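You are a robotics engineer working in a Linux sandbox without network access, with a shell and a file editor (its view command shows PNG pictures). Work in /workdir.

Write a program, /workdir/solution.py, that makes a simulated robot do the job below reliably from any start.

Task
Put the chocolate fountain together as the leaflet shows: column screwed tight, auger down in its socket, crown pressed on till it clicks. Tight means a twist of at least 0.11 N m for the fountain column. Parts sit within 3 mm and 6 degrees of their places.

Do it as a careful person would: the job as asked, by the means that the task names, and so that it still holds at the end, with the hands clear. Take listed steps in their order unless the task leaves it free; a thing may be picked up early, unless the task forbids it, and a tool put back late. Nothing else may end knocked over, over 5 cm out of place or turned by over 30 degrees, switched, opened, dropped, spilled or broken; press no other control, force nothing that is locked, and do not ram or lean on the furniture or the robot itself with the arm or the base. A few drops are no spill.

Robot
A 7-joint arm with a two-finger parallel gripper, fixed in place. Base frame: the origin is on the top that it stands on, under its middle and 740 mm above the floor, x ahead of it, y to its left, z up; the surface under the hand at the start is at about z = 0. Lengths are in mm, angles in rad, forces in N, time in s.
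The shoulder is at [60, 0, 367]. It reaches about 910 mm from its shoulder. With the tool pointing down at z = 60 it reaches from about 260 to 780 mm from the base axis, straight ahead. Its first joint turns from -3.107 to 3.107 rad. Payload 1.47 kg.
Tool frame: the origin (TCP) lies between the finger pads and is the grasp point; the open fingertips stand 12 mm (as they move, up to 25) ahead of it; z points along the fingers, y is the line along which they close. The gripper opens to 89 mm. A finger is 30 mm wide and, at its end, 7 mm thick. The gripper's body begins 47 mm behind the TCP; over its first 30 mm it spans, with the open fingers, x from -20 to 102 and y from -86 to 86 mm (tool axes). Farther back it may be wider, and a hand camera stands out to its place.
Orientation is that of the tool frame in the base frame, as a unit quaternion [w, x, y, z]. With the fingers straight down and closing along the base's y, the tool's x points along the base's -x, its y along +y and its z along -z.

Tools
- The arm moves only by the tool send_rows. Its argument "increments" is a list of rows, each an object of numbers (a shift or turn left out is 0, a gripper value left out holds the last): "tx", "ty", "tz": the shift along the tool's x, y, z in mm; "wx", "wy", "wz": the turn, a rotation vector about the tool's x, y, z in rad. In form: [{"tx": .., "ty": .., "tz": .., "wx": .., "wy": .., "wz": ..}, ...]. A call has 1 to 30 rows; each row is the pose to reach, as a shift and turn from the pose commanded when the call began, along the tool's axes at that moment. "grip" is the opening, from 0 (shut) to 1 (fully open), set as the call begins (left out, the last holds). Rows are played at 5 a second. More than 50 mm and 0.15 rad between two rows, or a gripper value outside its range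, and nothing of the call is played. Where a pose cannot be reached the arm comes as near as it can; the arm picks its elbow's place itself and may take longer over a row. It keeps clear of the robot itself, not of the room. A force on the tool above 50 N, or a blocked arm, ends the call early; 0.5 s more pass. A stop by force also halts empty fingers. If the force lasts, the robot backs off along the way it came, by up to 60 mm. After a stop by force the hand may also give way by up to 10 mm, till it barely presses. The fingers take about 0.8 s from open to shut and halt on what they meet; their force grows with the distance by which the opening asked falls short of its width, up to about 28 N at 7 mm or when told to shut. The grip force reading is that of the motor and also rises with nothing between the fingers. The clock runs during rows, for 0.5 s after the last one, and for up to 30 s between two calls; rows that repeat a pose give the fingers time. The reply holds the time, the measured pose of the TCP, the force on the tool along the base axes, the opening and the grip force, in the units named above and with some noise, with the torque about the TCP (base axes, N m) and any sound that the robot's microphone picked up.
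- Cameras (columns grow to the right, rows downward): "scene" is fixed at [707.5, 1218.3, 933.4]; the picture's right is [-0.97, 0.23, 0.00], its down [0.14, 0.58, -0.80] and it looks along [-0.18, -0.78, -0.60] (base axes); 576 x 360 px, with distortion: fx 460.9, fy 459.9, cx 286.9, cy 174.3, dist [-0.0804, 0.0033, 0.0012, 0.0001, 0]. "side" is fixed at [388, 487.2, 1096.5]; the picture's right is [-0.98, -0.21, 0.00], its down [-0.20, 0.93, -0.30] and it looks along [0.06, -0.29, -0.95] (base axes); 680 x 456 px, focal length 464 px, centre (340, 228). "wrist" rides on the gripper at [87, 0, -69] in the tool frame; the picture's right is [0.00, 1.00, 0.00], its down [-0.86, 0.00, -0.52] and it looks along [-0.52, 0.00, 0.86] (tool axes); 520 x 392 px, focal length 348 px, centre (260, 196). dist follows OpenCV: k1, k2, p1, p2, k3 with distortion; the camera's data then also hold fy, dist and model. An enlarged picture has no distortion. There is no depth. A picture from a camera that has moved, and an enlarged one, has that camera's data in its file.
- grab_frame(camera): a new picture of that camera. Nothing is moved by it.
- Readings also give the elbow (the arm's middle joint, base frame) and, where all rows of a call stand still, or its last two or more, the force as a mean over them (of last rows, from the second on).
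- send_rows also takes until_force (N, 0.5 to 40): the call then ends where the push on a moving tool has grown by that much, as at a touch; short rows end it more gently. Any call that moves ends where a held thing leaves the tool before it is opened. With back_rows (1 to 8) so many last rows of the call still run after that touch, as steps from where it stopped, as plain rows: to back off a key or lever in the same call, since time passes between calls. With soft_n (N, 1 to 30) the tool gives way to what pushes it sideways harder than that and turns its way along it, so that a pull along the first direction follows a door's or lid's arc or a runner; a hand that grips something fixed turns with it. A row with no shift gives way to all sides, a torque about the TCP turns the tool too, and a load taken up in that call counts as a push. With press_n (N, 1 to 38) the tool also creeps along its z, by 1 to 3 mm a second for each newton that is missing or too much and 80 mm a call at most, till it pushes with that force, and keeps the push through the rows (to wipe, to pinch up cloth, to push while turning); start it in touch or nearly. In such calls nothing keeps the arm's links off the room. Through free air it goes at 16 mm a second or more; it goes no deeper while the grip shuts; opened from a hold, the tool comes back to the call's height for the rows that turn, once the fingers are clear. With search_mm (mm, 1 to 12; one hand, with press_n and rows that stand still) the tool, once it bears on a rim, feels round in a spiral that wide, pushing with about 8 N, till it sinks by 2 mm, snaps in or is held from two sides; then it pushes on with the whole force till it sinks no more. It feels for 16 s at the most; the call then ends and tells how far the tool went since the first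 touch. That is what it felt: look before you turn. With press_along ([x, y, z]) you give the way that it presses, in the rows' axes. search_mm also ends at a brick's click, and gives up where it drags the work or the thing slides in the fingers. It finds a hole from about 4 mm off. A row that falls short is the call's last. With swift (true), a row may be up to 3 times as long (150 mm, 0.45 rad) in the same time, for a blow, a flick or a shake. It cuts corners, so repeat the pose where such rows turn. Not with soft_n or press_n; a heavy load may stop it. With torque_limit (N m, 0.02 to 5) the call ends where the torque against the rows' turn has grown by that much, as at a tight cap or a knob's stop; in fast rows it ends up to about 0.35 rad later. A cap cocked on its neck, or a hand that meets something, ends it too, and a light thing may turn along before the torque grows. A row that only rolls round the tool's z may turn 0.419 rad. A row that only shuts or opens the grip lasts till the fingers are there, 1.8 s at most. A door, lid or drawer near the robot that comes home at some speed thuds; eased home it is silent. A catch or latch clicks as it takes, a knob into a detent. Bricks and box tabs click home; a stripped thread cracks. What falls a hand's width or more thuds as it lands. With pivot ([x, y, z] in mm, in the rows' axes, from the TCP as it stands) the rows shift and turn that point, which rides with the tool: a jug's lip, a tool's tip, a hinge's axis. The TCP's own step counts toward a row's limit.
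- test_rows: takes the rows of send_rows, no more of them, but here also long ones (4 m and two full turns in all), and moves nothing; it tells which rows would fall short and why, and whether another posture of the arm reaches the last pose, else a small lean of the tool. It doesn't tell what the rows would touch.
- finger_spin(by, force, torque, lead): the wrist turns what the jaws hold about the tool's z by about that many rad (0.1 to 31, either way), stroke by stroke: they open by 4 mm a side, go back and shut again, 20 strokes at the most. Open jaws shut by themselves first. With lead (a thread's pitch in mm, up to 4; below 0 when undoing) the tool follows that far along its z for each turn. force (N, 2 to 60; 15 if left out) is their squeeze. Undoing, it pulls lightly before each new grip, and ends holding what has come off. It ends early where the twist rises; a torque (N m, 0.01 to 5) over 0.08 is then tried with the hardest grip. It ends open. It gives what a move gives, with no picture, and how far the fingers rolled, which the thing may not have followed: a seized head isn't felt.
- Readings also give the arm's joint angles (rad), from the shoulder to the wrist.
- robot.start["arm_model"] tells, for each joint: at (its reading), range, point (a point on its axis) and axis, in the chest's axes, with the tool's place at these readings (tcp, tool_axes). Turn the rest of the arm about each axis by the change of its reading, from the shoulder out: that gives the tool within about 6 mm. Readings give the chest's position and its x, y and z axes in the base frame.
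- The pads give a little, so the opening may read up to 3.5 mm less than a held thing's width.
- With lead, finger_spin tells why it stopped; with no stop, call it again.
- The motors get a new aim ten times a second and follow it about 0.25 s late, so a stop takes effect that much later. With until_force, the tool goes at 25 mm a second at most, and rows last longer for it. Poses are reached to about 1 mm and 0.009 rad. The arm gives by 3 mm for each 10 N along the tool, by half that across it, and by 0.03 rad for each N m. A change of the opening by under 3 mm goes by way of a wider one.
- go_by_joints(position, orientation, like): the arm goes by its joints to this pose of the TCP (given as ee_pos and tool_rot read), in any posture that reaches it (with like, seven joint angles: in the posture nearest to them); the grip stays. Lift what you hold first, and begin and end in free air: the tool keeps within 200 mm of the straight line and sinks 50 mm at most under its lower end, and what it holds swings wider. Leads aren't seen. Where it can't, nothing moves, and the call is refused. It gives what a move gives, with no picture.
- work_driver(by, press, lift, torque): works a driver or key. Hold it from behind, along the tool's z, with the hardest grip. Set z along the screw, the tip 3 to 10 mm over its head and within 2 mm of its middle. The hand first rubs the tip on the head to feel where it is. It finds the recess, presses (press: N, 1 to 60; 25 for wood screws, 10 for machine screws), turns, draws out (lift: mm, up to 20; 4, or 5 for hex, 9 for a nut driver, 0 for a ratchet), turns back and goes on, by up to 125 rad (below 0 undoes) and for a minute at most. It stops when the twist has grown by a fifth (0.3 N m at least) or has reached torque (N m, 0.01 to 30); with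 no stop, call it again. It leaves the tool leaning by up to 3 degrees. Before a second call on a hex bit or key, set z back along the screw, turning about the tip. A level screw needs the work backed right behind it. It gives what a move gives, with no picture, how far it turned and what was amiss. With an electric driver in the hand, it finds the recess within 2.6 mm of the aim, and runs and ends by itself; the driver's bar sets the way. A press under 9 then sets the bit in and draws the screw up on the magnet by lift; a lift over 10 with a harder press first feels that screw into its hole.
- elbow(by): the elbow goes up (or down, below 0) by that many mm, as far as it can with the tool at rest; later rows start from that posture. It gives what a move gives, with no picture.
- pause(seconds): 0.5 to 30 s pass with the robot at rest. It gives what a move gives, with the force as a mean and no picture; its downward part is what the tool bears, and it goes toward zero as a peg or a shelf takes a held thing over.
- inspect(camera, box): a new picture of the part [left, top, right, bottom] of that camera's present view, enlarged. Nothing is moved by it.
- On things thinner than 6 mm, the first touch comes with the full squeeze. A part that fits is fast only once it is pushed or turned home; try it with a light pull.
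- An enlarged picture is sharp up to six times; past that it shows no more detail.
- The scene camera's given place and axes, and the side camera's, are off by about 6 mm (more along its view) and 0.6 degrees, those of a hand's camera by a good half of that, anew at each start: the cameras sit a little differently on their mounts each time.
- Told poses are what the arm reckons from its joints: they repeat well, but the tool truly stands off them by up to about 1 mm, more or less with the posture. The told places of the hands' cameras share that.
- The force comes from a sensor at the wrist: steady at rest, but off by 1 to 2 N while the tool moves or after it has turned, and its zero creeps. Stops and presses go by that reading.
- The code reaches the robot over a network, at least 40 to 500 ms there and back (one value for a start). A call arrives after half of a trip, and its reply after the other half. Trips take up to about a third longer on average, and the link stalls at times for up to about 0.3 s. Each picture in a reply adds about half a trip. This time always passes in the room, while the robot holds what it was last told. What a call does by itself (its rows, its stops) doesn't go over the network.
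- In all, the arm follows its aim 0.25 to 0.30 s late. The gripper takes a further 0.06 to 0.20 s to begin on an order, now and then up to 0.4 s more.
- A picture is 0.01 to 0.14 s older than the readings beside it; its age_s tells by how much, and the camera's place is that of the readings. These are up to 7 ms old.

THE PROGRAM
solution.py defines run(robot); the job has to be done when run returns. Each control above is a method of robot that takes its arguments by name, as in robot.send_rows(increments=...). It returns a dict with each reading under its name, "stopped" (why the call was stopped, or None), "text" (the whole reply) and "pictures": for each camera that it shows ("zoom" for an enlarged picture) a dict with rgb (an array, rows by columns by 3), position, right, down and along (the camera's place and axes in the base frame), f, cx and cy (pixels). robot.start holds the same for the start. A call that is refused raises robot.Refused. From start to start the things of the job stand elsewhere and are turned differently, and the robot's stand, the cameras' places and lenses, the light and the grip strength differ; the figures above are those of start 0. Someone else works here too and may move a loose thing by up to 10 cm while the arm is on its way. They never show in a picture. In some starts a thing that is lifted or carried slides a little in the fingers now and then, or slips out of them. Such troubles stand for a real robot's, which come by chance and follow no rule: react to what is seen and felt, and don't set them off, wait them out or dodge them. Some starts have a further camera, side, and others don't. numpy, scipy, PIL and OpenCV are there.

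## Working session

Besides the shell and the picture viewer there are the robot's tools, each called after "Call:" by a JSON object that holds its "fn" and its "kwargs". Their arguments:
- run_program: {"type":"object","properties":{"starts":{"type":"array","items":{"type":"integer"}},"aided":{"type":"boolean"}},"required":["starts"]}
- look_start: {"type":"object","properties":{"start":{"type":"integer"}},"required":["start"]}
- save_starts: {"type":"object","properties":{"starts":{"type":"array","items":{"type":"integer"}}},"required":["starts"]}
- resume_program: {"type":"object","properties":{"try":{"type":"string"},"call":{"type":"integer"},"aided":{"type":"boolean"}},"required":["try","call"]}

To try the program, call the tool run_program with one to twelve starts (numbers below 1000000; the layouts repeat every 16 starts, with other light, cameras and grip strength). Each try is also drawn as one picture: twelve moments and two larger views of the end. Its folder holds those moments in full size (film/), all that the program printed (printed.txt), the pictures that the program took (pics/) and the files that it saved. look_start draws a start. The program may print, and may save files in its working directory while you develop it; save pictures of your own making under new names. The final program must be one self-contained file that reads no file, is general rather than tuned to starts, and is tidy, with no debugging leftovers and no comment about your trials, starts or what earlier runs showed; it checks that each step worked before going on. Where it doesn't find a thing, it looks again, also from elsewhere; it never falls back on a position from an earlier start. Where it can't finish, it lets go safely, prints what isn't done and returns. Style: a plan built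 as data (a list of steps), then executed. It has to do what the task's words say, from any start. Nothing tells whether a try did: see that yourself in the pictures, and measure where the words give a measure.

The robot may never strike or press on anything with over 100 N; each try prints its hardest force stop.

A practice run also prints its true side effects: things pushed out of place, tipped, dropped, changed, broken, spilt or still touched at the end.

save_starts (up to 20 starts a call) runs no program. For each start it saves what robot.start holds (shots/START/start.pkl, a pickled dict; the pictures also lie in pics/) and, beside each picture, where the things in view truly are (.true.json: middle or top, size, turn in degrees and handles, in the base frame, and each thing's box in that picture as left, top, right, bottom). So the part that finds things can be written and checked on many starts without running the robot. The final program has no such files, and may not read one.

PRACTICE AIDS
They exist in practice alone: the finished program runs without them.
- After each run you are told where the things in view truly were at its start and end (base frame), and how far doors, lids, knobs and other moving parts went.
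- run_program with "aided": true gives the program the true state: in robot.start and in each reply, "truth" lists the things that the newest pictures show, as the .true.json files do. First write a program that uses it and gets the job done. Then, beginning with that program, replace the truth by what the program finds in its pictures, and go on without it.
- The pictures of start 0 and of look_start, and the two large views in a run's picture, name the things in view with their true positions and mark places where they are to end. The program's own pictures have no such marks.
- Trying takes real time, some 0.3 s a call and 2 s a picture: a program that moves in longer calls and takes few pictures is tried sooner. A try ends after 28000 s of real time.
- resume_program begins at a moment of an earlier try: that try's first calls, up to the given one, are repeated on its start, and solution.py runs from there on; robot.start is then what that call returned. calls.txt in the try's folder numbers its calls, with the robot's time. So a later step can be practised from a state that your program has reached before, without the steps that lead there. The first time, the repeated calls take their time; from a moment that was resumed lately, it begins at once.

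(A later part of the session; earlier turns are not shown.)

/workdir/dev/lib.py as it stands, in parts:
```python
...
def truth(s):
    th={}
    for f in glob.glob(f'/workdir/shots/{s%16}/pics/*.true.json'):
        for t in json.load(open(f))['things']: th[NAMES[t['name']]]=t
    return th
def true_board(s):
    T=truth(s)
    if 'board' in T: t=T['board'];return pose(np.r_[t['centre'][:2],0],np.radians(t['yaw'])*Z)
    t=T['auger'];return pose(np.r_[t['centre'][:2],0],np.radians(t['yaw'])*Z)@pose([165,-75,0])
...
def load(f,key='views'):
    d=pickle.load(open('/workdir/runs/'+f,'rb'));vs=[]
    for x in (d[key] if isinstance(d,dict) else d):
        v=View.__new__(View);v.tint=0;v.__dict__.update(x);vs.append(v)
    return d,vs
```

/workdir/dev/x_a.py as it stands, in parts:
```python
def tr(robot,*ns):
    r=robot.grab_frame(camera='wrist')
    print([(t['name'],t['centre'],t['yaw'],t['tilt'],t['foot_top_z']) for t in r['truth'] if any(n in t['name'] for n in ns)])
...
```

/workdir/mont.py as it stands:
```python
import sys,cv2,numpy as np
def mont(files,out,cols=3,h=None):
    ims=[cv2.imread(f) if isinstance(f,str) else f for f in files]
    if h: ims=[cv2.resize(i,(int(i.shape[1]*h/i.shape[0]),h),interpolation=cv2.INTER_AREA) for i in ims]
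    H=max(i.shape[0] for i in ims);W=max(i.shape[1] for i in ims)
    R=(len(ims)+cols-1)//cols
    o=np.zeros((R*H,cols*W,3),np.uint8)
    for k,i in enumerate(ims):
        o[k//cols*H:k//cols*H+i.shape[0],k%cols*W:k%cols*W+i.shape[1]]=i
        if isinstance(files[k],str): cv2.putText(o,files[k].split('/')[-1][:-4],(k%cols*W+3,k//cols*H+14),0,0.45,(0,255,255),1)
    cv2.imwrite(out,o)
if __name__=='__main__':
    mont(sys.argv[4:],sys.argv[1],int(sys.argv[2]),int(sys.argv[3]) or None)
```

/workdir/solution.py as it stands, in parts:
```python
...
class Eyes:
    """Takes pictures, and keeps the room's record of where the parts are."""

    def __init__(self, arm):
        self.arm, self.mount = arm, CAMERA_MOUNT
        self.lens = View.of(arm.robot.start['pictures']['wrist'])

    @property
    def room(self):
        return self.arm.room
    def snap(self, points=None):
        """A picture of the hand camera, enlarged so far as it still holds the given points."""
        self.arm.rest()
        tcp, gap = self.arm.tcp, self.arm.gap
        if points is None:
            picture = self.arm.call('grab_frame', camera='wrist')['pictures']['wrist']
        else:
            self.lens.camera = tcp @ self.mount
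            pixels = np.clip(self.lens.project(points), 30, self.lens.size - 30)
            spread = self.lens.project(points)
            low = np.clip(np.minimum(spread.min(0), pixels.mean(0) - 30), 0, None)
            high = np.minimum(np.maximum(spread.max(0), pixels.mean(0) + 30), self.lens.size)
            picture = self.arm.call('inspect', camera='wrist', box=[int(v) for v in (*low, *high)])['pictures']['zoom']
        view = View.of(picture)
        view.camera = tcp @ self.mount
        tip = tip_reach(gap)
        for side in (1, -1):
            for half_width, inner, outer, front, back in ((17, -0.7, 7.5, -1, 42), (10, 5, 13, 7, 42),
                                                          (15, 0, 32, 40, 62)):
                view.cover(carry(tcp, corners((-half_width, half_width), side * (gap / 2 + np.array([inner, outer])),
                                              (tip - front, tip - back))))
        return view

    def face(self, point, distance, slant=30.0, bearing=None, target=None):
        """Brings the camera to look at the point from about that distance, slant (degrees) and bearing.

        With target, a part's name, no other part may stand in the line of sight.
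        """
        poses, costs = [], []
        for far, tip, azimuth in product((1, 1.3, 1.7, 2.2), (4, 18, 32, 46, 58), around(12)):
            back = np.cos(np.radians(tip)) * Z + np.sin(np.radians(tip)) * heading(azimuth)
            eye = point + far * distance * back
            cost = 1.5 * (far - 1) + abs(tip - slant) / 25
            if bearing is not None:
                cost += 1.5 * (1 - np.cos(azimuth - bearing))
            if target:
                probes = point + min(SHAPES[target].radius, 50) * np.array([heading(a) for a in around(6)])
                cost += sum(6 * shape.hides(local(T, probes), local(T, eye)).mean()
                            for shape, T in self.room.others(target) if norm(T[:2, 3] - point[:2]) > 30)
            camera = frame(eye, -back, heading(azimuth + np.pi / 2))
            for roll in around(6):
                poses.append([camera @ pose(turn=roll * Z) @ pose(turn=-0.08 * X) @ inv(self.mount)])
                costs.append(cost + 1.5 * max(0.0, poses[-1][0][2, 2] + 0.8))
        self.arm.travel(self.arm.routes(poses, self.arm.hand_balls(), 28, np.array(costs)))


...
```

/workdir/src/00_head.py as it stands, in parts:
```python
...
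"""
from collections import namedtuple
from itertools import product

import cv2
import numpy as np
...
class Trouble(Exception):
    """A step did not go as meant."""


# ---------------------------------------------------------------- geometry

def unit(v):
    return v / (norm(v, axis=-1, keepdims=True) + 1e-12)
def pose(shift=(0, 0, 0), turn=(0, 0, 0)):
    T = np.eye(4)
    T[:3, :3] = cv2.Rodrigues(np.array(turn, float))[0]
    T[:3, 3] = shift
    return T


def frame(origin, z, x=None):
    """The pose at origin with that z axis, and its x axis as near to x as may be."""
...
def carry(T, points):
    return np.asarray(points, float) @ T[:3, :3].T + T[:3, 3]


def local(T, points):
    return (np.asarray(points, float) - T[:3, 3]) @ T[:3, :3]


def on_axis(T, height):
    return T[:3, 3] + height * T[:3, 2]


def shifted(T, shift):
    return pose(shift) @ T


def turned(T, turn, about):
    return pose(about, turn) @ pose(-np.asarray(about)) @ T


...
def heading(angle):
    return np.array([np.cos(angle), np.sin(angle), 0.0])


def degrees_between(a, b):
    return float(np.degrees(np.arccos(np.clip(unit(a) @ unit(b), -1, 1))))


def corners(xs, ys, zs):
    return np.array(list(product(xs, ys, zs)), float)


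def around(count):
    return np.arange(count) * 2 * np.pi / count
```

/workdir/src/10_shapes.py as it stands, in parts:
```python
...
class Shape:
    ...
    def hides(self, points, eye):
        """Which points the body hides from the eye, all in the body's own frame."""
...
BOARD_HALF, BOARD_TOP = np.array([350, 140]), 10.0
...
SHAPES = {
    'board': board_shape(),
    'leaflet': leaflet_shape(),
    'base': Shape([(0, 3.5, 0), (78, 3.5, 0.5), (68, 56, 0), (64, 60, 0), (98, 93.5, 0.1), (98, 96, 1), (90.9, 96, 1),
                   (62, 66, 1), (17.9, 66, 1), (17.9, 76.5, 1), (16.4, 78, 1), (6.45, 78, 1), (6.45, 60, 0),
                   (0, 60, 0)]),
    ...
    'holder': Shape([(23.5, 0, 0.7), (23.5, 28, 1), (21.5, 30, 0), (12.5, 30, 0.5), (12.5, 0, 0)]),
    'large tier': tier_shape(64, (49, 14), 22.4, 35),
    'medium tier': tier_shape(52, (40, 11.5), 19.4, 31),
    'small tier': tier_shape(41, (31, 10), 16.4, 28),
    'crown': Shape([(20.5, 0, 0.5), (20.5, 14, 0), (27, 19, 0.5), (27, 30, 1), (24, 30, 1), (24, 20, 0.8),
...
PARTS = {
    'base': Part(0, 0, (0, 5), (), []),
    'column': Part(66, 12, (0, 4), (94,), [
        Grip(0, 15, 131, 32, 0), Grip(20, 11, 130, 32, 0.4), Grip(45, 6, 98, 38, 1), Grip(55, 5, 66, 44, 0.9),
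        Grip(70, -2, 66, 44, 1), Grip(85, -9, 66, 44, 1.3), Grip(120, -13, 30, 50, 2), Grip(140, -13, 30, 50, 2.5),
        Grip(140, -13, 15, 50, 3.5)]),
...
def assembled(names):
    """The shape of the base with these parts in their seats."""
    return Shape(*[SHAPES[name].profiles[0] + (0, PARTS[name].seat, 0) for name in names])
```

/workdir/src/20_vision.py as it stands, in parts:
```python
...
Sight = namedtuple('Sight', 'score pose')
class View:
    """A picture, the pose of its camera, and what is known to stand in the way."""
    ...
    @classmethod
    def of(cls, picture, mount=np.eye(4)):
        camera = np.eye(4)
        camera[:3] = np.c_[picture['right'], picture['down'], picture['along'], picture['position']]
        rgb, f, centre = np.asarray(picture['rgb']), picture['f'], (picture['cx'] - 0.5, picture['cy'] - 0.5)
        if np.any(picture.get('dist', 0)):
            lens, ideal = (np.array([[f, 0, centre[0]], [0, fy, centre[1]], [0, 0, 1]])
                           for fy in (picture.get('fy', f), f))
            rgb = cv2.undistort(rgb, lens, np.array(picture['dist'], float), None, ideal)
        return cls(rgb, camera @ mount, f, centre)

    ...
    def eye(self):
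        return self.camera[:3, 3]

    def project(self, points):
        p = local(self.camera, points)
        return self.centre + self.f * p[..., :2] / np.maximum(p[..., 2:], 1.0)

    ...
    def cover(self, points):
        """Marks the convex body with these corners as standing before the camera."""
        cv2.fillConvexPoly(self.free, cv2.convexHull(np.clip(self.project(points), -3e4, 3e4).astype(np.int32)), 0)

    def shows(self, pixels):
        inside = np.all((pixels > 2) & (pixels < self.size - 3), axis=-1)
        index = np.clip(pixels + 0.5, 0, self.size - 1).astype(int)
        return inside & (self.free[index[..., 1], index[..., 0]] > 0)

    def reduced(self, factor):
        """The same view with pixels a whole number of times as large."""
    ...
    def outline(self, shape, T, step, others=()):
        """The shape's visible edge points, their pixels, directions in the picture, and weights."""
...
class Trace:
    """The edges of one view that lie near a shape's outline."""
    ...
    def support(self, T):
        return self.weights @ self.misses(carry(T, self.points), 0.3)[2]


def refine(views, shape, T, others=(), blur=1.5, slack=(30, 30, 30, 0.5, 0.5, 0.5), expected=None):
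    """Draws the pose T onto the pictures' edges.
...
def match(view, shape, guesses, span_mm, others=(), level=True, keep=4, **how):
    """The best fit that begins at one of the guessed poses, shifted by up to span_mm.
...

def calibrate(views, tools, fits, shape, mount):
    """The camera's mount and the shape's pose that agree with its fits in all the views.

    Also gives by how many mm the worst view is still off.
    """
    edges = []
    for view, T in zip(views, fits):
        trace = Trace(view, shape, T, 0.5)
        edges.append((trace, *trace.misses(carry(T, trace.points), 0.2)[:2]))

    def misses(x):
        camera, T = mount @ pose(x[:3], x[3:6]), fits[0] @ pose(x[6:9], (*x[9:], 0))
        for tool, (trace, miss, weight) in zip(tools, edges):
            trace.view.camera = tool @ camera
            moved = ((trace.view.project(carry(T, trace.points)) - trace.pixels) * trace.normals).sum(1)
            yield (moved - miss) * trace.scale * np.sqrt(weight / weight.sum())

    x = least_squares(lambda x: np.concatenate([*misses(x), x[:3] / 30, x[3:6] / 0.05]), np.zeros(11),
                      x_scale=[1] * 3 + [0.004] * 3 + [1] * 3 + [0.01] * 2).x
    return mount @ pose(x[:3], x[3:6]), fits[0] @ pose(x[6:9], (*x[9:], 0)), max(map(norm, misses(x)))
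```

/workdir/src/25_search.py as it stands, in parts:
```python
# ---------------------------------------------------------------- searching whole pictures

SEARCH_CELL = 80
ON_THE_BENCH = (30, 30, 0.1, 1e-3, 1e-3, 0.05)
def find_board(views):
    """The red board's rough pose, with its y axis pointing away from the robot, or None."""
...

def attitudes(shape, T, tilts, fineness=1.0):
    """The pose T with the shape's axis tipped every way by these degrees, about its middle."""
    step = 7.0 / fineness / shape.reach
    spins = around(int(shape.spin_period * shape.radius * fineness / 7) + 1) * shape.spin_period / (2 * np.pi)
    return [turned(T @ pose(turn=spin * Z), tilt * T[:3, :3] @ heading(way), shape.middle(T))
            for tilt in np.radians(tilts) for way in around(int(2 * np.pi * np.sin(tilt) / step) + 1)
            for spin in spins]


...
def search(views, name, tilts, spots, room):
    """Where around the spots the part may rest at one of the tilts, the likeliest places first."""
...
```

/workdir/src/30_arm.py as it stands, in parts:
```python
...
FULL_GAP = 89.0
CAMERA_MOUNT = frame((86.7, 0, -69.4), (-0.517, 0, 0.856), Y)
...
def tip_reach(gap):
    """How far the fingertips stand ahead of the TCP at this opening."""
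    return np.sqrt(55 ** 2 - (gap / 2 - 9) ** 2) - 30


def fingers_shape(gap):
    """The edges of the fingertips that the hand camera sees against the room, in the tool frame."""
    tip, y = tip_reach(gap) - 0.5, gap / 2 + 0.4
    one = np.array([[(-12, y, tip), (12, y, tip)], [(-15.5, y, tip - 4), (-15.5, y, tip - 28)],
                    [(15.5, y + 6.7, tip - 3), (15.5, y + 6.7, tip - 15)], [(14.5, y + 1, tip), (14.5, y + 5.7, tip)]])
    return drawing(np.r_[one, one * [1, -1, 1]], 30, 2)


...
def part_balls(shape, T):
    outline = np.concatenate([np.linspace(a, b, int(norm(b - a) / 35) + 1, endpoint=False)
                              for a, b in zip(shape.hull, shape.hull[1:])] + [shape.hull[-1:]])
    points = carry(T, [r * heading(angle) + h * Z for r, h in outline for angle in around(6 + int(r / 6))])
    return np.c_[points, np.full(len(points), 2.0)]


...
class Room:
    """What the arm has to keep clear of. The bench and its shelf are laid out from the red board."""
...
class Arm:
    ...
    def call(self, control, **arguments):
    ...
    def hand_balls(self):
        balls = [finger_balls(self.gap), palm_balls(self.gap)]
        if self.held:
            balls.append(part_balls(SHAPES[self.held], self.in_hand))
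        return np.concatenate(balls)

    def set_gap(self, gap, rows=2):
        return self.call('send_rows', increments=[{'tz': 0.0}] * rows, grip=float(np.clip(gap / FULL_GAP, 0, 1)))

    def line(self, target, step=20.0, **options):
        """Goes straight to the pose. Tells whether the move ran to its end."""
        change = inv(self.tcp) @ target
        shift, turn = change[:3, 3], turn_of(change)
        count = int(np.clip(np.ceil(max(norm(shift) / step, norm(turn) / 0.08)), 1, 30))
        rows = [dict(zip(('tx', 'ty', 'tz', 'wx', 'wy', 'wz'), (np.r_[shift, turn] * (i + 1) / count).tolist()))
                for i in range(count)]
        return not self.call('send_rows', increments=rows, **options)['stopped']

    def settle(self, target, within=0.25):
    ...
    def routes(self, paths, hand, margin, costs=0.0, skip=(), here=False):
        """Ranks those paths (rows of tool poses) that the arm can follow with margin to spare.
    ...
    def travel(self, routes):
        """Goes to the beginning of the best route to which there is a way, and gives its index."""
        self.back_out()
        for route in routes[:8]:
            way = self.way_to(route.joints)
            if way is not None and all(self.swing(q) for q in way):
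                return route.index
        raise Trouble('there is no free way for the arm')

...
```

```bash
cd /workdir && ls shots runs | head -100; python3 - <<'E'
import sys;sys.path[:0]=['/workdir/dev']
from lib import *
for s in range(16):
    T=truth(s);b=true_board(s)
    print(s,'board',b[:2,3].round(),round(np.degrees(np.arctan2(b[1,0],b[0,0]))), ' | '.join(f"{n[:3]} {np.round(t['centre']).astype(int).tolist()} t{t['tilt']:.0f}" for n,t in T.items() if n not in('board','leaflet')))
E
```

```text
runs:
002_start3
003_start15
004_start15
004_start2
005_start7
006_start16
006_start17
006_start18
006_start19
006_start21
006_start22
006_start24
006_start26
006_start28
006_start29
007_start24
009_start14
010_start14
011_start14
012_start14
013_start14
014_start14
015_start14
016_start14
017_start14
018_start14
019_start14
020_start23
020_start24
020_start29
020_start34
020_start35
020_start38
020_start39
020_start44

shots:
0
1
10
11
12
13
14
15
2
24
3
4
40
5
6
7
8
9
0 board [463. 103.] -135 bas [445, 120, 58] t0 | aug [633, 166, 110] t0 | lar [653, 402, 28] t0 | med [542, -22, 25] t11 | sma [219, 75, 22] t11 | gui [244, -108, 26] t0 | col [332, -136, 93] t0 | cro [458, 320, 20] t17
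1 board [ 423. -253.] -179 bas [415, -191, 58] t0 | aug [590, -324, 110] t0 | lar [677, -219, 28] t0 | med [129, -280, 26] t0 | sma [239, -126, 24] t0 | gui [262, -313, 26] t0 | col [412, -376, 93] t0 | cro [703, -340, 25] t0
2 board [ 534. -102.] -45 bas [516, -120, 58] t0 | aug [470, 67, 110] t0 | lar [317, 136, 28] t0 | med [842, -269, 25] t4 | sma [670, -225, 24] t0 | gui [834, -122, 16] t0 | col [468, -443, 23] t95 | cro [226, -3, 23] t28
3 board [ 450. -255.] 180 bas [450, -230, 58] t0 | aug [615, -330, 110] t0 | lar [765, -296, 28] t0 | med [67, -314, 22] t7 | sma [244, -338, 24] t0 | gui [367, -51, 16] t0 | col [379, -538, 22] t95 | cro [624, -137, 25] t0
4 board [ 400. -255.] 180 bas [400, -230, 58] t0 | aug [565, -330, 110] t0 | lar [704, -184, 28] t0 | med [202, -339, 26] t0 | sma [59, -349, 24] t0 | gui [169, -239, 26] t0 | col [454, -374, 93] t0 | cro [239, -145, 25] t0
5 board [350. 305.] 0 bas [350, 280, 58] t0 | aug [185, 380, 110] t0 | lar [78, 378, 28] t0 | med [641, 471, 22] t8 | sma [672, 297, 24] t0 | gui [394, 494, 16] t0 | col [529, 438, 93] t0 | cro [314, 128, 15] t0
6 board [525. 166.] -133 bas [456, 163, 58] t0 | aug [692, 236, 110] t0 | lar [666, 477, 26] t7 | med [532, -86, 21] t6 | sma [617, 50, 23] t13 | gui [341, 28, 26] t0 | col [181, 207, 22] t95 | cro [511, 405, 15] t0
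7 board [ 395. -309.] -180 bas [395, -284, 58] t0 | aug [560, -383, 110] t0 | lar [726, -331, 28] t0 | med [105, -458, 24] t10 | sma [306, -59, 14] t0 | gui [57, -298, 26] t0 | col [458, -597, 23] t95 | cro [484, -142, 15] t0
8 board [ 500. -255.] 180 bas [497, -203, 58] t0 | aug [665, -330, 110] t0 | lar [860, -167, 25] t7 | med [161, -328, 26] t0 | sma [302, -90, 20] t9 | gui [327, -237, 26] t0 | col [478, -378, 93] t0 | cro [651, -228, 25] t0
9 board [ 450. -205.] -180 bas [450, -180, 58] t0 | aug [615, -280, 110] t0 | lar [732, -270, 28] t0 | med [68, -262, 22] t7 | sma [281, -66, 24] t0 | gui [279, -237, 26] t0 | col [289, -326, 93] t0 | cro [599, -26, 15] t0
10 board [569. 138.] -135 bas [552, 156, 58] t0 | aug [739, 202, 110] t0 | lar [738, 407, 28] t0 | med [684, 8, 22] t7 | sma [400, 67, 24] t0 | gui [479, -97, 26] t0 | col [322, -146, 83] t0 | cro [416, 236, 15] t0
11 board [ 438. -307.] 179 bas [438, -283, 58] t0 | aug [601, -386, 110] t0 | lar [724, -329, 28] t0 | med [117, -451, 22] t8 | sma [276, -130, 19] t8 | gui [154, -227, 26] t0 | col [259, -320, 93] t0 | cro [670, -191, 25] t0
12 board [ 400. -305.] 180 bas [361, -186, 55] t5 | aug [565, -380, 110] t0 | lar [717, -287, 28] t0 | med [75, -379, 26] t0 | sma [192, -240, 24] t0 | gui [174, -83, 16] t0 | col [508, -231, 93] t0 | cro [477, -422, 25] t0
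13 board [ 487. -212.] -180 bas [443, -82, 54] t6 | aug [652, -287, 110] t0 | lar [777, -79, 28] t0 | med [223, -344, 26] t0 | sma [271, -143, 24] t0 | gui [272, 30, 16] t0 | col [337, -255, 93] t0 | cro [431, -322, 25] t0
14 board [ 500. -255.] 180 bas [500, -230, 58] t0 | aug [665, -330, 110] t0 | lar [801, -233, 28] t0 | med [194, -310, 26] t0 | sma [330, -185, 24] t0 | gui [215, -180, 26] t0 | col [342, -274, 93] t0 | cro [649, -98, 20] t17
15 board [ 500. -305.] 180 bas [500, -280, 58] t0 | aug [665, -380, 110] t0 | lar [788, -361, 28] t0 | med [197, -436, 26] t0 | sma [307, -243, 24] t0 | gui [441, -493, 16] t0 | col [330, -340, 93] t0 | cro [508, -131, 15] t0
```

View /workdir/start0/pics/000_scene.png

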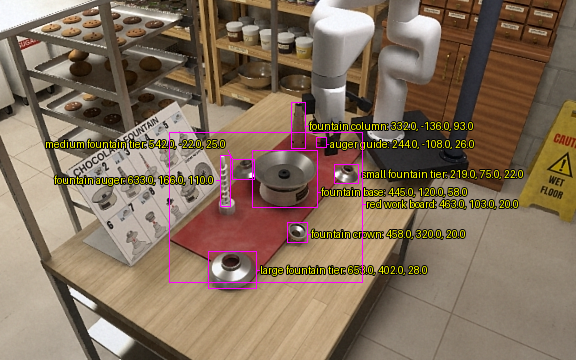

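```bash
cd /workdir && cat > dev/t8.py <<'E'
from lib import *
ims=[]
def find_leaflet(views, board):
    shape, sights = SHAPES['leaflet'], []
    for x in range(-420, 421, 60):
        T = board @ pose((x, 180, 0))
        view = max(views, key=lambda view: view.shows(view.project(carry(T, shape.fins))).sum())
        guesses = [T @ pose(turn=angle * Z) for angle in np.radians(np.arange(-6, 7))]
        sight = match(view, shape, guesses, 45, keep=2, slack=ON_THE_BENCH, blur=3)
        tr=[Trace(v,shape,sight.pose,3) for v in views]
        s2=refine(views,shape,sight.pose,slack=ON_THE_BENCH,blur=3)
        tr=[Trace(v,shape,s2.pose,3) for v in views]
        sights.append((sum(t.support(s2.pose)-0.25*t.weights.sum() for t in tr),s2.score,sight.score, s2.pose))
    return sorted(sights, key=lambda sight: -sight[0])
for f in sorted(glob.glob('/workdir/runs/0[02][056]*/survey.pkl'))[int(sys.argv[1])::2]:
    s=int(f.split('start')[1].split('/')[0]);d,vs=load(f[14:]);tb=true_board(s);t=time.time();Tr=truth(s)
    r=refine([v.reduced(2) for v in vs],SHAPES['board'],find_board(vs),blur=10,slack=(30,30,.1,1e-3,1e-3,.05))
    c=find_leaflet(vs,r.pose)
    print(s,[(local(r.pose,x[3][:3,3])[:2].round().tolist(),*np.round(x[:3],2).tolist()) for x in c[:4]],round(time.time()-t,1))
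E
python3 dev/t8.py 0 > /tmp/a & python3 dev/t8.py 1 > /tmp/b; wait; cat /tmp/a /tmp/b
```

```text
7 [([-309.0, 162.0], 304.56, 0.58, 0.72), ([-392.0, 165.0], 203.52, 0.57, 0.59), ([-392.0, 165.0], 203.39, 0.57, 0.59), ([-231.0, 160.0], 138.69, 0.37, 0.58)] 2.8
17 [([-294.0, 195.0], 176.29, 0.44, 0.71), ([-294.0, 195.0], 175.98, 0.44, 0.71), ([-373.0, 201.0], 145.36, 0.46, 0.62), ([-212.0, 195.0], 141.3, 0.37, 0.55)] 2.6
19 [([-290.0, 187.0], 151.35, 0.42, 0.6), ([-290.0, 187.0], 150.57, 0.42, 0.6), ([-449.0, 189.0], 80.13, 0.44, 0.34), ([-371.0, 188.0], 70.61, 0.36, 0.5)] 2.5
22 [([-322.0, 195.0], 210.88, 0.49, 0.57), ([-322.0, 195.0], 206.85, 0.48, 0.5), ([-242.0, 191.0], 112.7, 0.35, 0.48), ([-403.0, 199.0], 110.4, 0.41, 0.49)] 2.9
26 [([-300.0, 176.0], 289.64, 0.53, 0.57), ([-381.0, 180.0], 203.8, 0.52, 0.54), ([-381.0, 180.0], 203.48, 0.52, 0.54), ([-220.0, 172.0], 158.72, 0.37, 0.37)] 3.1
29 [([-310.0, 178.0], 114.55, 0.37, 0.58), ([-310.0, 178.0], 114.43, 0.37, 0.51), ([-392.0, 181.0], 73.53, 0.35, 0.46), ([-229.0, 182.0], 12.85, 0.26, 0.47)] 2.9
24 [([-297.0, 167.0], 174.49, 0.43, 0.59), ([-382.0, 167.0], 137.68, 0.46, 0.5), ([-382.0, 167.0], 137.55, 0.46, 0.64), ([-218.0, 166.0], 15.95, 0.26, 0.47)] 2.9
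34 [([-303.0, 171.0], 211.87, 0.45, 0.55), ([-384.0, 171.0], 113.67, 0.36, 0.43), ([-384.0, 171.0], 113.23, 0.37, 0.43), ([-222.0, 170.0], 73.67, 0.3, 0.26)] 3.0
38 [([-310.0, 193.0], 261.04, 0.54, 0.6), ([-394.0, 197.0], 120.27, 0.44, 0.57), ([-393.0, 197.0], 117.77, 0.43, 0.31), ([-230.0, 188.0], 96.07, 0.34, 0.49)] 2.9
44 [([-276.0, 175.0], 232.7, 0.46, 0.58), ([-276.0, 175.0], 231.29, 0.47, 0.7), ([-359.0, 174.0], 153.52, 0.43, 0.53), ([-195.0, 175.0], 83.61, 0.32, 0.34)] 2.9
16 [([-268.0, 171.0], 240.47, 0.5, 0.58), ([-268.0, 171.0], 240.25, 0.5, 0.58), ([-350.0, 167.0], 132.62, 0.41, 0.53), ([-188.0, 176.0], 109.29, 0.34, 0.5)] 2.8
18 [([-304.0, 167.0], 165.17, 0.42, 0.54), ([-385.0, 167.0], 62.96, 0.32, 0.41), ([-385.0, 167.0], 62.57, 0.32, 0.4), ([-143.0, 167.0], -25.29, 0.23, 0.24)] 2.8
21 [([-330.0, 174.0], 83.95, 0.37, 0.5), ([-330.0, 174.0], 83.32, 0.37, 0.5), ([-413.0, 175.0], 18.26, 0.28, 0.45), ([-251.0, 173.0], -53.76, 0.19, 0.4)] 2.7
24 [([-301.0, 165.0], 101.09, 0.68, 0.68), ([-301.0, 165.0], 100.85, 0.68, 0.26), ([-389.0, 191.0], 3.6, 0.25, 0.26), ([-201.0, 160.0], -54.86, 0.11, 0.11)] 2.4
28 [([-279.0, 177.0], 274.63, 0.51, 0.59), ([-279.0, 177.0], 273.36, 0.51, 0.63), ([-361.0, 178.0], 147.78, 0.42, 0.55), ([-199.0, 177.0], 122.9, 0.35, 0.51)] 2.7
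23 [([-311.0, 164.0], 154.53, 0.4, 0.5), ([-390.0, 164.0], 121.18, 0.44, 0.42), ([-230.0, 162.0], 92.76, 0.33, 0.46), ([-390.0, 161.0], 70.62, 0.35, 0.3)] 2.7
29 [([-308.0, 181.0], 170.72, 0.43, 0.6), ([-310.0, 178.0], 95.07, 0.34, 0.51), ([-391.0, 182.0], 66.88, 0.34, 0.47), ([-229.0, 182.0], -8.97, 0.24, 0.47)] 2.6
35 [([-288.0, 186.0], 267.56, 0.51, 0.63), ([-371.0, 187.0], 141.93, 0.44, 0.58), ([-371.0, 187.0], 141.48, 0.44, 0.4), ([-208.0, 186.0], 94.25, 0.32, 0.28)] 2.6
39 [([-312.0, 164.0], 161.29, 0.42, 0.57), ([-394.0, 165.0], 67.95, 0.37, 0.39), ([-394.0, 164.0], 60.68, 0.35, 0.43), ([-232.0, 162.0], 58.48, 0.3, 0.28)] 2.6
```

```bash
cd /workdir && python3 - <<'E'
import re
def sub(f,a,b):
    s=open(f).read();assert s.count(a)==1,(f,a,s.count(a));open(f,'w').write(s.replace(a,b))
s=open('src/25_search.py').read()
i=s.index('def find_leaflet');j=s.index('def attitudes')
s=s[:i]+'''def find_leaflet(views, board):
    """The pose of the leaflet that stands behind the board, or None."""
    shape, best = SHAPES['leaflet'], Sight(0.0, None)
    for x in range(-420, 421, 60):
        T = board @ pose((x, 180, 0))
        view = max(views, key=lambda view: view.shows(view.project(carry(T, shape.fins))).sum())
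        guesses = [T @ pose(turn=angle * Z) for angle in np.radians(np.arange(-6, 7))]
        T = match(view, shape, guesses, 45, keep=2, slack=ON_THE_BENCH, blur=3).pose
        T = refine(views, shape, T, slack=ON_THE_BENCH, blur=3).pose
        traces = [Trace(view, shape, T, 3) for view in views]
        beyond_chance = sum(trace.support(T) - 0.22 * trace.weights.sum() for trace in traces)
        if beyond_chance > best.score:
            best = Sight(beyond_chance, T)
    return best.pose


'''+s[j:]
open('src/25_search.py','w').write(s)
sub('src/00_head.py','from collections import namedtuple\n','from collections import namedtuple\nfrom contextlib import suppress\nfrom copy import copy\n')
sub('src/00_head.py','''    """A step did not go as meant."""
''','''    """A step did not go as meant."""


class NoWay(Trouble):
    """The arm cannot get there."""
''')
sub('src/30_arm.py',"raise Trouble('there is no free way for the arm')","raise NoWay('there is no free way for the arm')")
sub('src/20_vision.py','''def calibrate(views, tools, fits, shape, mount):''','''def calibrate(views, fits, shape, mount):''')
sub('src/20_vision.py','''    edges = []
    for view, T in zip(views, fits):''','''    tools, edges = [view.camera @ inv(mount) for view in views], []
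    for view, T in zip(views, fits):''')
sub('src/20_vision.py','''    def of(cls, picture, mount=np.eye(4)):''','''    def of(cls, picture):''')
sub('src/20_vision.py','''cls(rgb, camera @ mount, f, centre)''','''cls(rgb, camera, f, centre)''')
sub('src/30_arm.py','''        count = int(np.clip(np.ceil(max(norm(shift) / step, norm(turn) / 0.08)), 1, 30))
        rows = [dict(zip(('tx', 'ty', 'tz', 'wx', 'wy', 'wz'), (np.r_[shift, turn] * (i + 1) / count).tolist()))
                for i in range(count)]
        return not self.call('send_rows', increments=rows, **options)['stopped']
''','''        count = int(max(norm(shift) / step, norm(turn) / 0.08)) + 1
        if count > 30:
            return self.line(self.tcp @ pose(shift / 2, turn / 2), step, **options) and self.line(target, step, **options)
        rows = [dict(zip(('tx', 'ty', 'tz', 'wx', 'wy', 'wz'), (np.r_[shift, turn] * (i + 1) / count).tolist()))
                for i in range(count)]
        return not self.call('send_rows', increments=rows, **options)['stopped']
''')
E
python3 - <<'E'
import sys;sys.path[:0]=['/workdir/dev']
from lib import *
d,vs=load('020_start23/survey.pkl','cv')
for v in vs: print(v.size,v.f/348)
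d,vs=load('018_start14/v.pkl')
for v in vs: print(v.size,v.f/348)
E
sed -n 1,40p runs/016_start14/printed.txt | cut -c1-330; tail -5 runs/010_start14/printed.txt | cut -c1-600
```

```text
[520 392] 1.542816091954023
[520 392] 1.4439655172413792
[520 392] 1.9043103448275864
[520 392] 1.1198275862068965
[520 392] 1.3020114942528735
[520 392] 1.34683908045977
[520 392] 1.360632183908046
[520 392] 3.530459770114942
[576 358] 6.712068965517242
5 {'time_s': 371.4, 'ee_pos': [499.7, -231.0, 263.3], 'wrist_force': [-3.7, 0.9, 4.6], 'mean force': [-2.67, 0.26, 4.35], 'moment': [0.08, 0.18, 0.04], 'finger_gap': 53.1, 'finger_force': 27.9, "joints allow a turn about the tool's z of": [4.887, -1.222], 'heard': 'snap'}
9 {'time_s': 374.1, 'ee_pos': [499.8, -231.0, 263.3], 'wrist_force': [-4.9, 0.7, 9.1], 'mean force': [-5.1, 1.24, 7.99], 'moment': [0.12, 0.24, 0.04], 'finger_gap': 53.1, 'finger_force': 27.8, "joints allow a turn about the tool's z of": [4.887, -1.222]}
13 {'time_s': 376.8, 'ee_pos': [499.8, -231.1, 263.2], 'wrist_force': [-6.8, 1.8, 12.3], 'mean force': [-7.14, 2.16, 11.9], 'moment': [0.09, 0.24, 0.07], 'finger_gap': 53.1, 'finger_force': 27.7, "joints allow a turn about the tool's z of": [4.887, -1.222]}
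17 {'time_s': 379.5, 'ee_pos': [500.1, -231.1, 261.8], 'wrist_force': [-9.0, 2.8, 16.1], 'mean force': [-8.41, 2.79, 15.5], 'moment': [0.08, 0.15, 0.1], 'finger_gap': 53.1, 'finger_force': 27.3, "joints allow a turn about the tool's z of": [4.887, -1.222]}
21 {'time_s': 382.1, 'ee_pos': [500.2, -231.2, 252.9], 'wrist_force': [-8.7, 2.5, 15.5], 'mean force': [-8.6, 3.01, 16.12], 'moment': [0.07, 0.12, 0.1], 'finger_gap': 52.1, 'finger_force': 24.4, "joints allow a turn about the tool's z of": [4.887, -1.222]}
26 {'time_s': 384.8, 'ee_pos': [500.3, -231.6, 234.6], 'wrist_force': [-7.7, 2.3, 12.3], 'mean force': [-9.2, 3.25, 17.05], 'moment': [-0.01, 0.11, 0.04], 'finger_gap': 54.5, 'finger_force': 25.2, "joints allow a turn about the tool's z of": [5.585, -1.222]}
32 {'time_s': 387.4, 'ee_pos': [501.1, -232.3, 225.8], 'wrist_force': [-15.1, 5.9, 32.0], 'mean force': [-12.92, 5.06, 25.95], 'moment': [0.1, 0.27, 0.05], 'finger_gap': 48.5, 'finger_force': 26.0, "joints allow a turn about the tool's z of": [5.585, -1.396]}
[('fountain crown', [501.0, -231.0, 244.0], 150.0, 0, [229.0, 259.0])]
[500.9, -232.3, 225.7] [-14.29, 6.09, 30.05] False
[500.7, -232.4, 225.6] [-12.27, 5.05, 26.29] False
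[500.8, -232.4, 225.7] [-11.48, 3.48, 23.01] False
[500.8, -232.4, 225.6] [-10.79, 2.92, 21.1] False
[('fountain crown', [501.0, -231.0, 244.0], 150.0, 0, [229.0, 259.0])]
[('base', [500.0, -230.0, 58.0], 180.0, 0), ('column', [500.0, -230.0, 159.0], 128.0, 0)]
spin {'stopped': 'the twist at the wrist rose to the torque asked for', 'time_s': 170.7, 'ee_pos': [499.8, -230.3, 231.8], 'wrist_force': [0.2, -0.1, -0.1], 'mean force': [0.19, -0.04, -0.05], 'moment': [0.03, 0.02, 0.01], 'finger_gap': 48.5, 'finger_force': 0.1, 'fingers rolled': 0.0, 'strokes': 2}
[('base', [500.0, -230.0, 58.0], 180.0, 0), ('column', [500.0, -230.0, 159.0], 128.0, 0)]
spin {'stopped': 'the twist at the wrist rose to the torque asked for', 'time_s': 185.0, 'ee_pos': [499.7, -230.5, 231.8], 'wrist_force': [0.1, 0.2, 0.0], 'mean force': [0.14, -0.04, 0.0], 'moment': [-0.03, 0.0, -0.01], 'finger_gap': 48.8, 'finger_force': 0.1, 'fingers rolled': 0.297, 'strokes': 2}
[('base', [500.0, -230.0, 58.0], 180.0, 0), ('column', [500.0, -230.0, 159.0], 123.0, 0)]
```

```bash
cd /workdir && cat > src/40_eyes.py <<'E'
# ---------------------------------------------------------------- looking with the hand camera

SURE = 0.34
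SWEEP_SPOTS = [(-280, -130, 0), (-280, 110, 0), (0, 200, 0), (280, 150, 0), (280, -130, 0), (0, -170, 0)]
CALIBRATION_LOOKS = [(380, 32, 0), (220, 32, 2), (220, 58, 2.6), (220, 4, 0), (220, 32, -2), (240, 58, -1.2)]


def surroundings(shape, T, margin):
    return (part_balls(shape, T)[:, None, :3] + margin * np.r_[np.eye(3), -np.eye(3)]).reshape(-1, 3)


class Eyes:
    """Takes pictures, and keeps the room's record of where the parts are."""

    def __init__(self, arm):
        self.arm, self.mount = arm, CAMERA_MOUNT
        self.lens = View.of(arm.robot.start['pictures']['wrist'])

    @property
    def room(self):
        return self.arm.room

    def snap(self, points=None):
        """A picture of the hand camera, enlarged so far as it still holds the given points."""
        self.arm.rest()
        tcp, gap = self.arm.tcp, self.arm.gap
        if points is None:
            picture = self.arm.call('grab_frame', camera='wrist')['pictures']['wrist']
        else:
            self.lens.camera = tcp @ self.mount
            pixels = self.lens.project(points)
            middle = np.clip(pixels, 30, self.lens.size - 30).mean(0)
            low = np.maximum(np.minimum(pixels.min(0), middle - 30), 0)
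            high = np.minimum(np.maximum(pixels.max(0), middle + 30), self.lens.size)
            picture = self.arm.call('inspect', camera='wrist', box=[int(v) for v in (*low, *high)])['pictures']['zoom']
        view = View.of(picture)
        view.camera = tcp @ self.mount
        tip = tip_reach(gap)
        for side in (1, -1):
            for half_width, inner, outer, front, back in ((17, -0.7, 7.5, -1, 42), (10, 5, 13, 7, 42),
                                                          (15, 0, 32, 40, 62)):
                view.cover(carry(tcp, corners((-half_width, half_width), side * (gap / 2 + np.array([inner, outer])),
                                              (tip - front, tip - back))))
        return view

    def face(self, point, distance, slant=30.0, bearing=None, target=None):
        """Brings the camera to look at the point from about that distance, slant (degrees) and bearing.

        With target, a part's name, no other part may stand in the line of sight.
        """
        poses, costs = [], []
        for far, tip, azimuth in product((1, 1.3, 1.7, 2.2), (4, 18, 32, 46, 58), around(12)):
            back = np.cos(np.radians(tip)) * Z + np.sin(np.radians(tip)) * heading(azimuth)
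            eye = point + far * distance * back
            cost = 1.5 * (far - 1) + abs(tip - slant) / 25
            if bearing is not None:
                cost += 1.5 * (1 - np.cos(azimuth - bearing))
            if target:
                probes = point + min(SHAPES[target].radius, 50) * np.array([heading(a) for a in around(6)])
                cost += sum(6 * shape.hides(local(T, probes), local(T, eye)).mean()
                            for shape, T in self.room.others(target) if norm(local(T, point)[:2]) > 30)
            camera = frame(eye, -back, heading(azimuth + np.pi / 2))
            for roll in around(6):
                poses.append([camera @ pose(turn=roll * Z) @ pose(turn=-0.08 * X) @ inv(self.mount)])
                costs.append(cost + 1.5 * max(0.0, poses[-1][0][2, 2] + 0.8))
        self.arm.travel(self.arm.routes(poses, self.arm.hand_balls(), 28, np.array(costs)))

    def sweep(self, slant=0):
        """Pictures of the whole bench."""
        views = []
        for spot in carry(self.room.board, SWEEP_SPOTS):
            with suppress(NoWay):
                self.face(spot, 480, slant)
                views.append(self.snap())
        if not views:
            raise Trouble('the arm cannot look over the bench')
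        return views

    def survey(self):
        """Maps the bench and the things on it, and measures how the camera sits on the hand."""
        fixed = [View.of(self.arm.call('grab_frame', camera=camera)['pictures'][camera])
                 for camera in ('scene', 'side') if camera in self.arm.robot.start['pictures']]
        board = next((T for T in (find_board([view]) for view in fixed) if T is not None), None)
        if board is None:
            raise Trouble('the work board is not in sight')
        room = self.arm.room = Room(board)
        self.arm.set_gap(FULL_GAP)
        views = self.sweep()
        self.map_bench(views)
        room.unknown_below = SHAPES['auger'].height + BOARD_TOP
        self.find('base', views)
        self.calibrate(views)
        self.map_bench(views)
        room.parts['auger'] = room.parts['holder'] = room.board @ pose(HOLDER_ON_BOARD)
        for name in ('large tier', 'medium tier', 'small tier', 'crown', 'guide', 'column'):
            sights = search(views, name, (0, 4) if name == 'column' else (0,), room.spots(SEARCH_CELL), room)
            if name == 'column' and not any(sight.score > 0.4 for sight in sights):
                sights += search(views, name, PARTS[name].fallen, room.spots(SEARCH_CELL), room)
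            if sights:
                room.parts[name] = max(sights, key=lambda sight: sight.score).pose
        self.find('column', views)
        room.unknown_below = 0.0

    def map_bench(self, views):
        board = find_board(views)
        if board is None:
            raise Trouble('the hand camera does not show the work board')
        halved = [view.reduced(2) for view in views]
        self.room.board = refine(halved, SHAPES['board'], board, blur=10, slack=ON_THE_BENCH).pose
        self.room.leaflet = find_leaflet(views, self.room.board)

    def calibrate(self, sweep):
        """Finds the camera's mount from looks at the base and at the fingers, and corrects the sweep by it."""
        shape, T = SHAPES['base'], self.room.parts['base']
        views, fits = [], []
        for distance, slant, bearing in CALIBRATION_LOOKS:
            self.face(on_axis(T, 75), distance, slant, np.arctan2(T[1, 3], T[0, 3]) + bearing)
            view = self.snap(carry(T, corners((-105, 105), (-105, 105), (60, 100))))
            sight = match(view, shape, attitudes(shape, T, (0, 3)), 15)
            if sight.score > SURE:
                views.append(view)
                fits.append(sight.pose)
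        if len(views) < len(CALIBRATION_LOOKS) - 1:
            raise Trouble('the base went out of sight')
        mount, T, off = calibrate(views, fits, shape, self.mount)
        if off > 1.2:
            raise Trouble(f'the looks at the base disagree by {off:.1f} mm')
        blurred = View(np.mean([view.rgb for view in sweep], 0), mount, self.lens.f, self.lens.centre)
        fingers = refine([blurred], fingers_shape(FULL_GAP), pose(), blur=4, slack=(5, 5, 5, 1e-4, 1e-4, 1e-4)).pose
        for view in sweep:
            view.camera = view.camera @ inv(self.mount) @ mount
        self.mount, self.room.parts['base'], self.arm.finger_offset = mount, T, fingers

    def spot(self, name, T, tilts=(0,), span=8.0):
        """Looks for the part near the pose T, from where the camera is."""
        shape = self.room.shapes[name]
        view = self.snap(surroundings(shape, T, span + 4))
        return match(view, shape, attitudes(shape, T, tilts), span, self.room.others(name), keep=6,
                     slack=(30, 30, 1, 0.5, 0.5, 0.5), expected=T)

    def confirm(self, name, T):
        """Goes to look at the pose T. If the part is there, notes just how it stands."""
        shape = self.room.shapes[name]
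        try:
            self.face(shape.middle(T), 380, 45 if shape.height > 100 and T[2, 2] > 0.5 else 30, target=name)
        except NoWay:
            return False
        sight = self.spot(name, T, PARTS[name].tilts, 20)
        if sight.score > SURE:
            self.room.parts[name] = sight.pose
        return sight.score > SURE

    def looks_round(self, last, earlier):
        """Pictures and spots to search in them: near the last known pose first, then all over the bench."""
        spots = self.room.spots(SEARCH_CELL)
        if last is not None:
            with suppress(NoWay):
                self.face(last[:3, 3], 430, 15)
                yield [self.snap()], spots[norm(spots[:, :2] - last[:2, 3], axis=1) < 220]
        if earlier:
            yield earlier, spots
        for slant in (0, 35):
            yield self.sweep(slant), spots

    def find(self, name, earlier=()):
        """Makes sure of where the part is, and searches for it if it is not where it was."""
        room, last = self.room, self.room.parts.get(name)
        if last is not None and self.confirm(name, last):
            return
        room.parts.pop(name, None)
        known_below = room.unknown_below
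        room.unknown_below = max(known_below, room.shapes[name].height + BOARD_TOP)
        try:
            for views, spots in self.looks_round(last, earlier):
                for tilts in filter(None, (PARTS[name].tilts[:2], PARTS[name].fallen)):
                    sights = search(views, name, tilts, spots, room)
                    if any(self.confirm(name, sight.pose) for sight in sights[:3] if sight.score > 0.2):
                        return
        finally:
            room.unknown_below = known_below
        raise Trouble(f'the {name} is nowhere to be seen')

    def check_hand(self):
        """Measures how the held part sits between the fingers."""
        arm, shape = self.arm, SHAPES[self.arm.held]
        view = self.snap(surroundings(shape, arm.tcp @ arm.in_hand, 14))
        view.camera = self.mount
        others = [(other, inv(arm.tcp) @ T) for other, T in self.room.others()]
        pinched = frame(arm.in_hand[:3, 3] * [1, 0, 1], arm.in_hand[:3, 2] * [1, 0, 1], arm.in_hand[:3, 0])
        how = dict(slack=(20, 0.3, 20, 0.004, 0.4, 0.004), expected=pinched)
        guesses = [shifted(turned(pinched, angle * Y, 15 * Z), depth * self.mount[:3, 2])
                   for angle in np.arange(-6, 7) * min(0.06, 3 / shape.reach) for depth in (-7, 0, 7)]
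        unmoved = refine([view], shape, arm.in_hand, others, **how)
        slid = match(view, shape, guesses, 12, others, level=False, **how)
        sight = slid if slid.score > 1.1 * unmoved.score else unmoved
        if sight.score > 0.25:
            arm.in_hand = sight.pose
        return sight.score > 0.25

    def check_fountain(self):
        """Sees, past the held part, that the fountain is still there, and just where."""
        arm, shape, T = self.arm, self.room.shapes['base'], self.room.parts['base']
        view = self.snap(surroundings(shape, T, 3))
        others = [(SHAPES[arm.held], arm.tcp @ arm.in_hand), *self.room.others('base')]
        sight = refine([view], shape, T, others, slack=(0.3, 0.3, 0.05, 1e-4, 1e-4, 1e-4))
        if sight.score > 0.25:
            self.room.parts['base'] = sight.pose
        return sight.score > 0.25 or Trace(view, shape, T, 1, others).weights.sum() < 60

    def misfit(self, name, bearing=None):
        """Looks at the fountain from the side. Gives the mm and degrees by which the part is off its seat."""
        room, shape = self.room, SHAPES[name]
        self.face(on_axis(room.seat(name), shape.height - 15), 250, 58, bearing)
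        rest = assembled([other for other in room.built if other != name])
        base = room.parts['base']
        view = self.snap(surroundings(rest, base, 5))
        sight = match(view, rest, [base], 8, [(shape, room.seat(name))], slack=(3, 3, 0.2, 2e-3, 2e-3, 2e-3))
        if sight.score < SURE:
            self.find('base')
            raise Trouble('the fountain was not where it had stood')
        room.parts['base'] = sight.pose
        seat, others = room.seat(name), [(rest, sight.pose)]
        showing = carry(seat, view.outline(shape, seat, 3, others)[0])
        view = self.snap((showing[:, None] + corners(*[(-10, 10)] * 3)).reshape(-1, 3))
        guesses = [T @ pose(rise * Z) for T in attitudes(shape, seat, (0,)) for rise in (0, 5, 10)]
        sight = match(view, shape, guesses, 4, others, level=False, slack=(0.1, 0.1, 20, 0.01, 0.01, 0.5), expected=seat)
        if sight.score < SURE:
            return np.inf, np.inf
        return norm(shape.middle(sight.pose) - shape.middle(seat)), degrees_between(sight.pose[:3, 2], seat[:3, 2])


E
```

```text
(no output)
```

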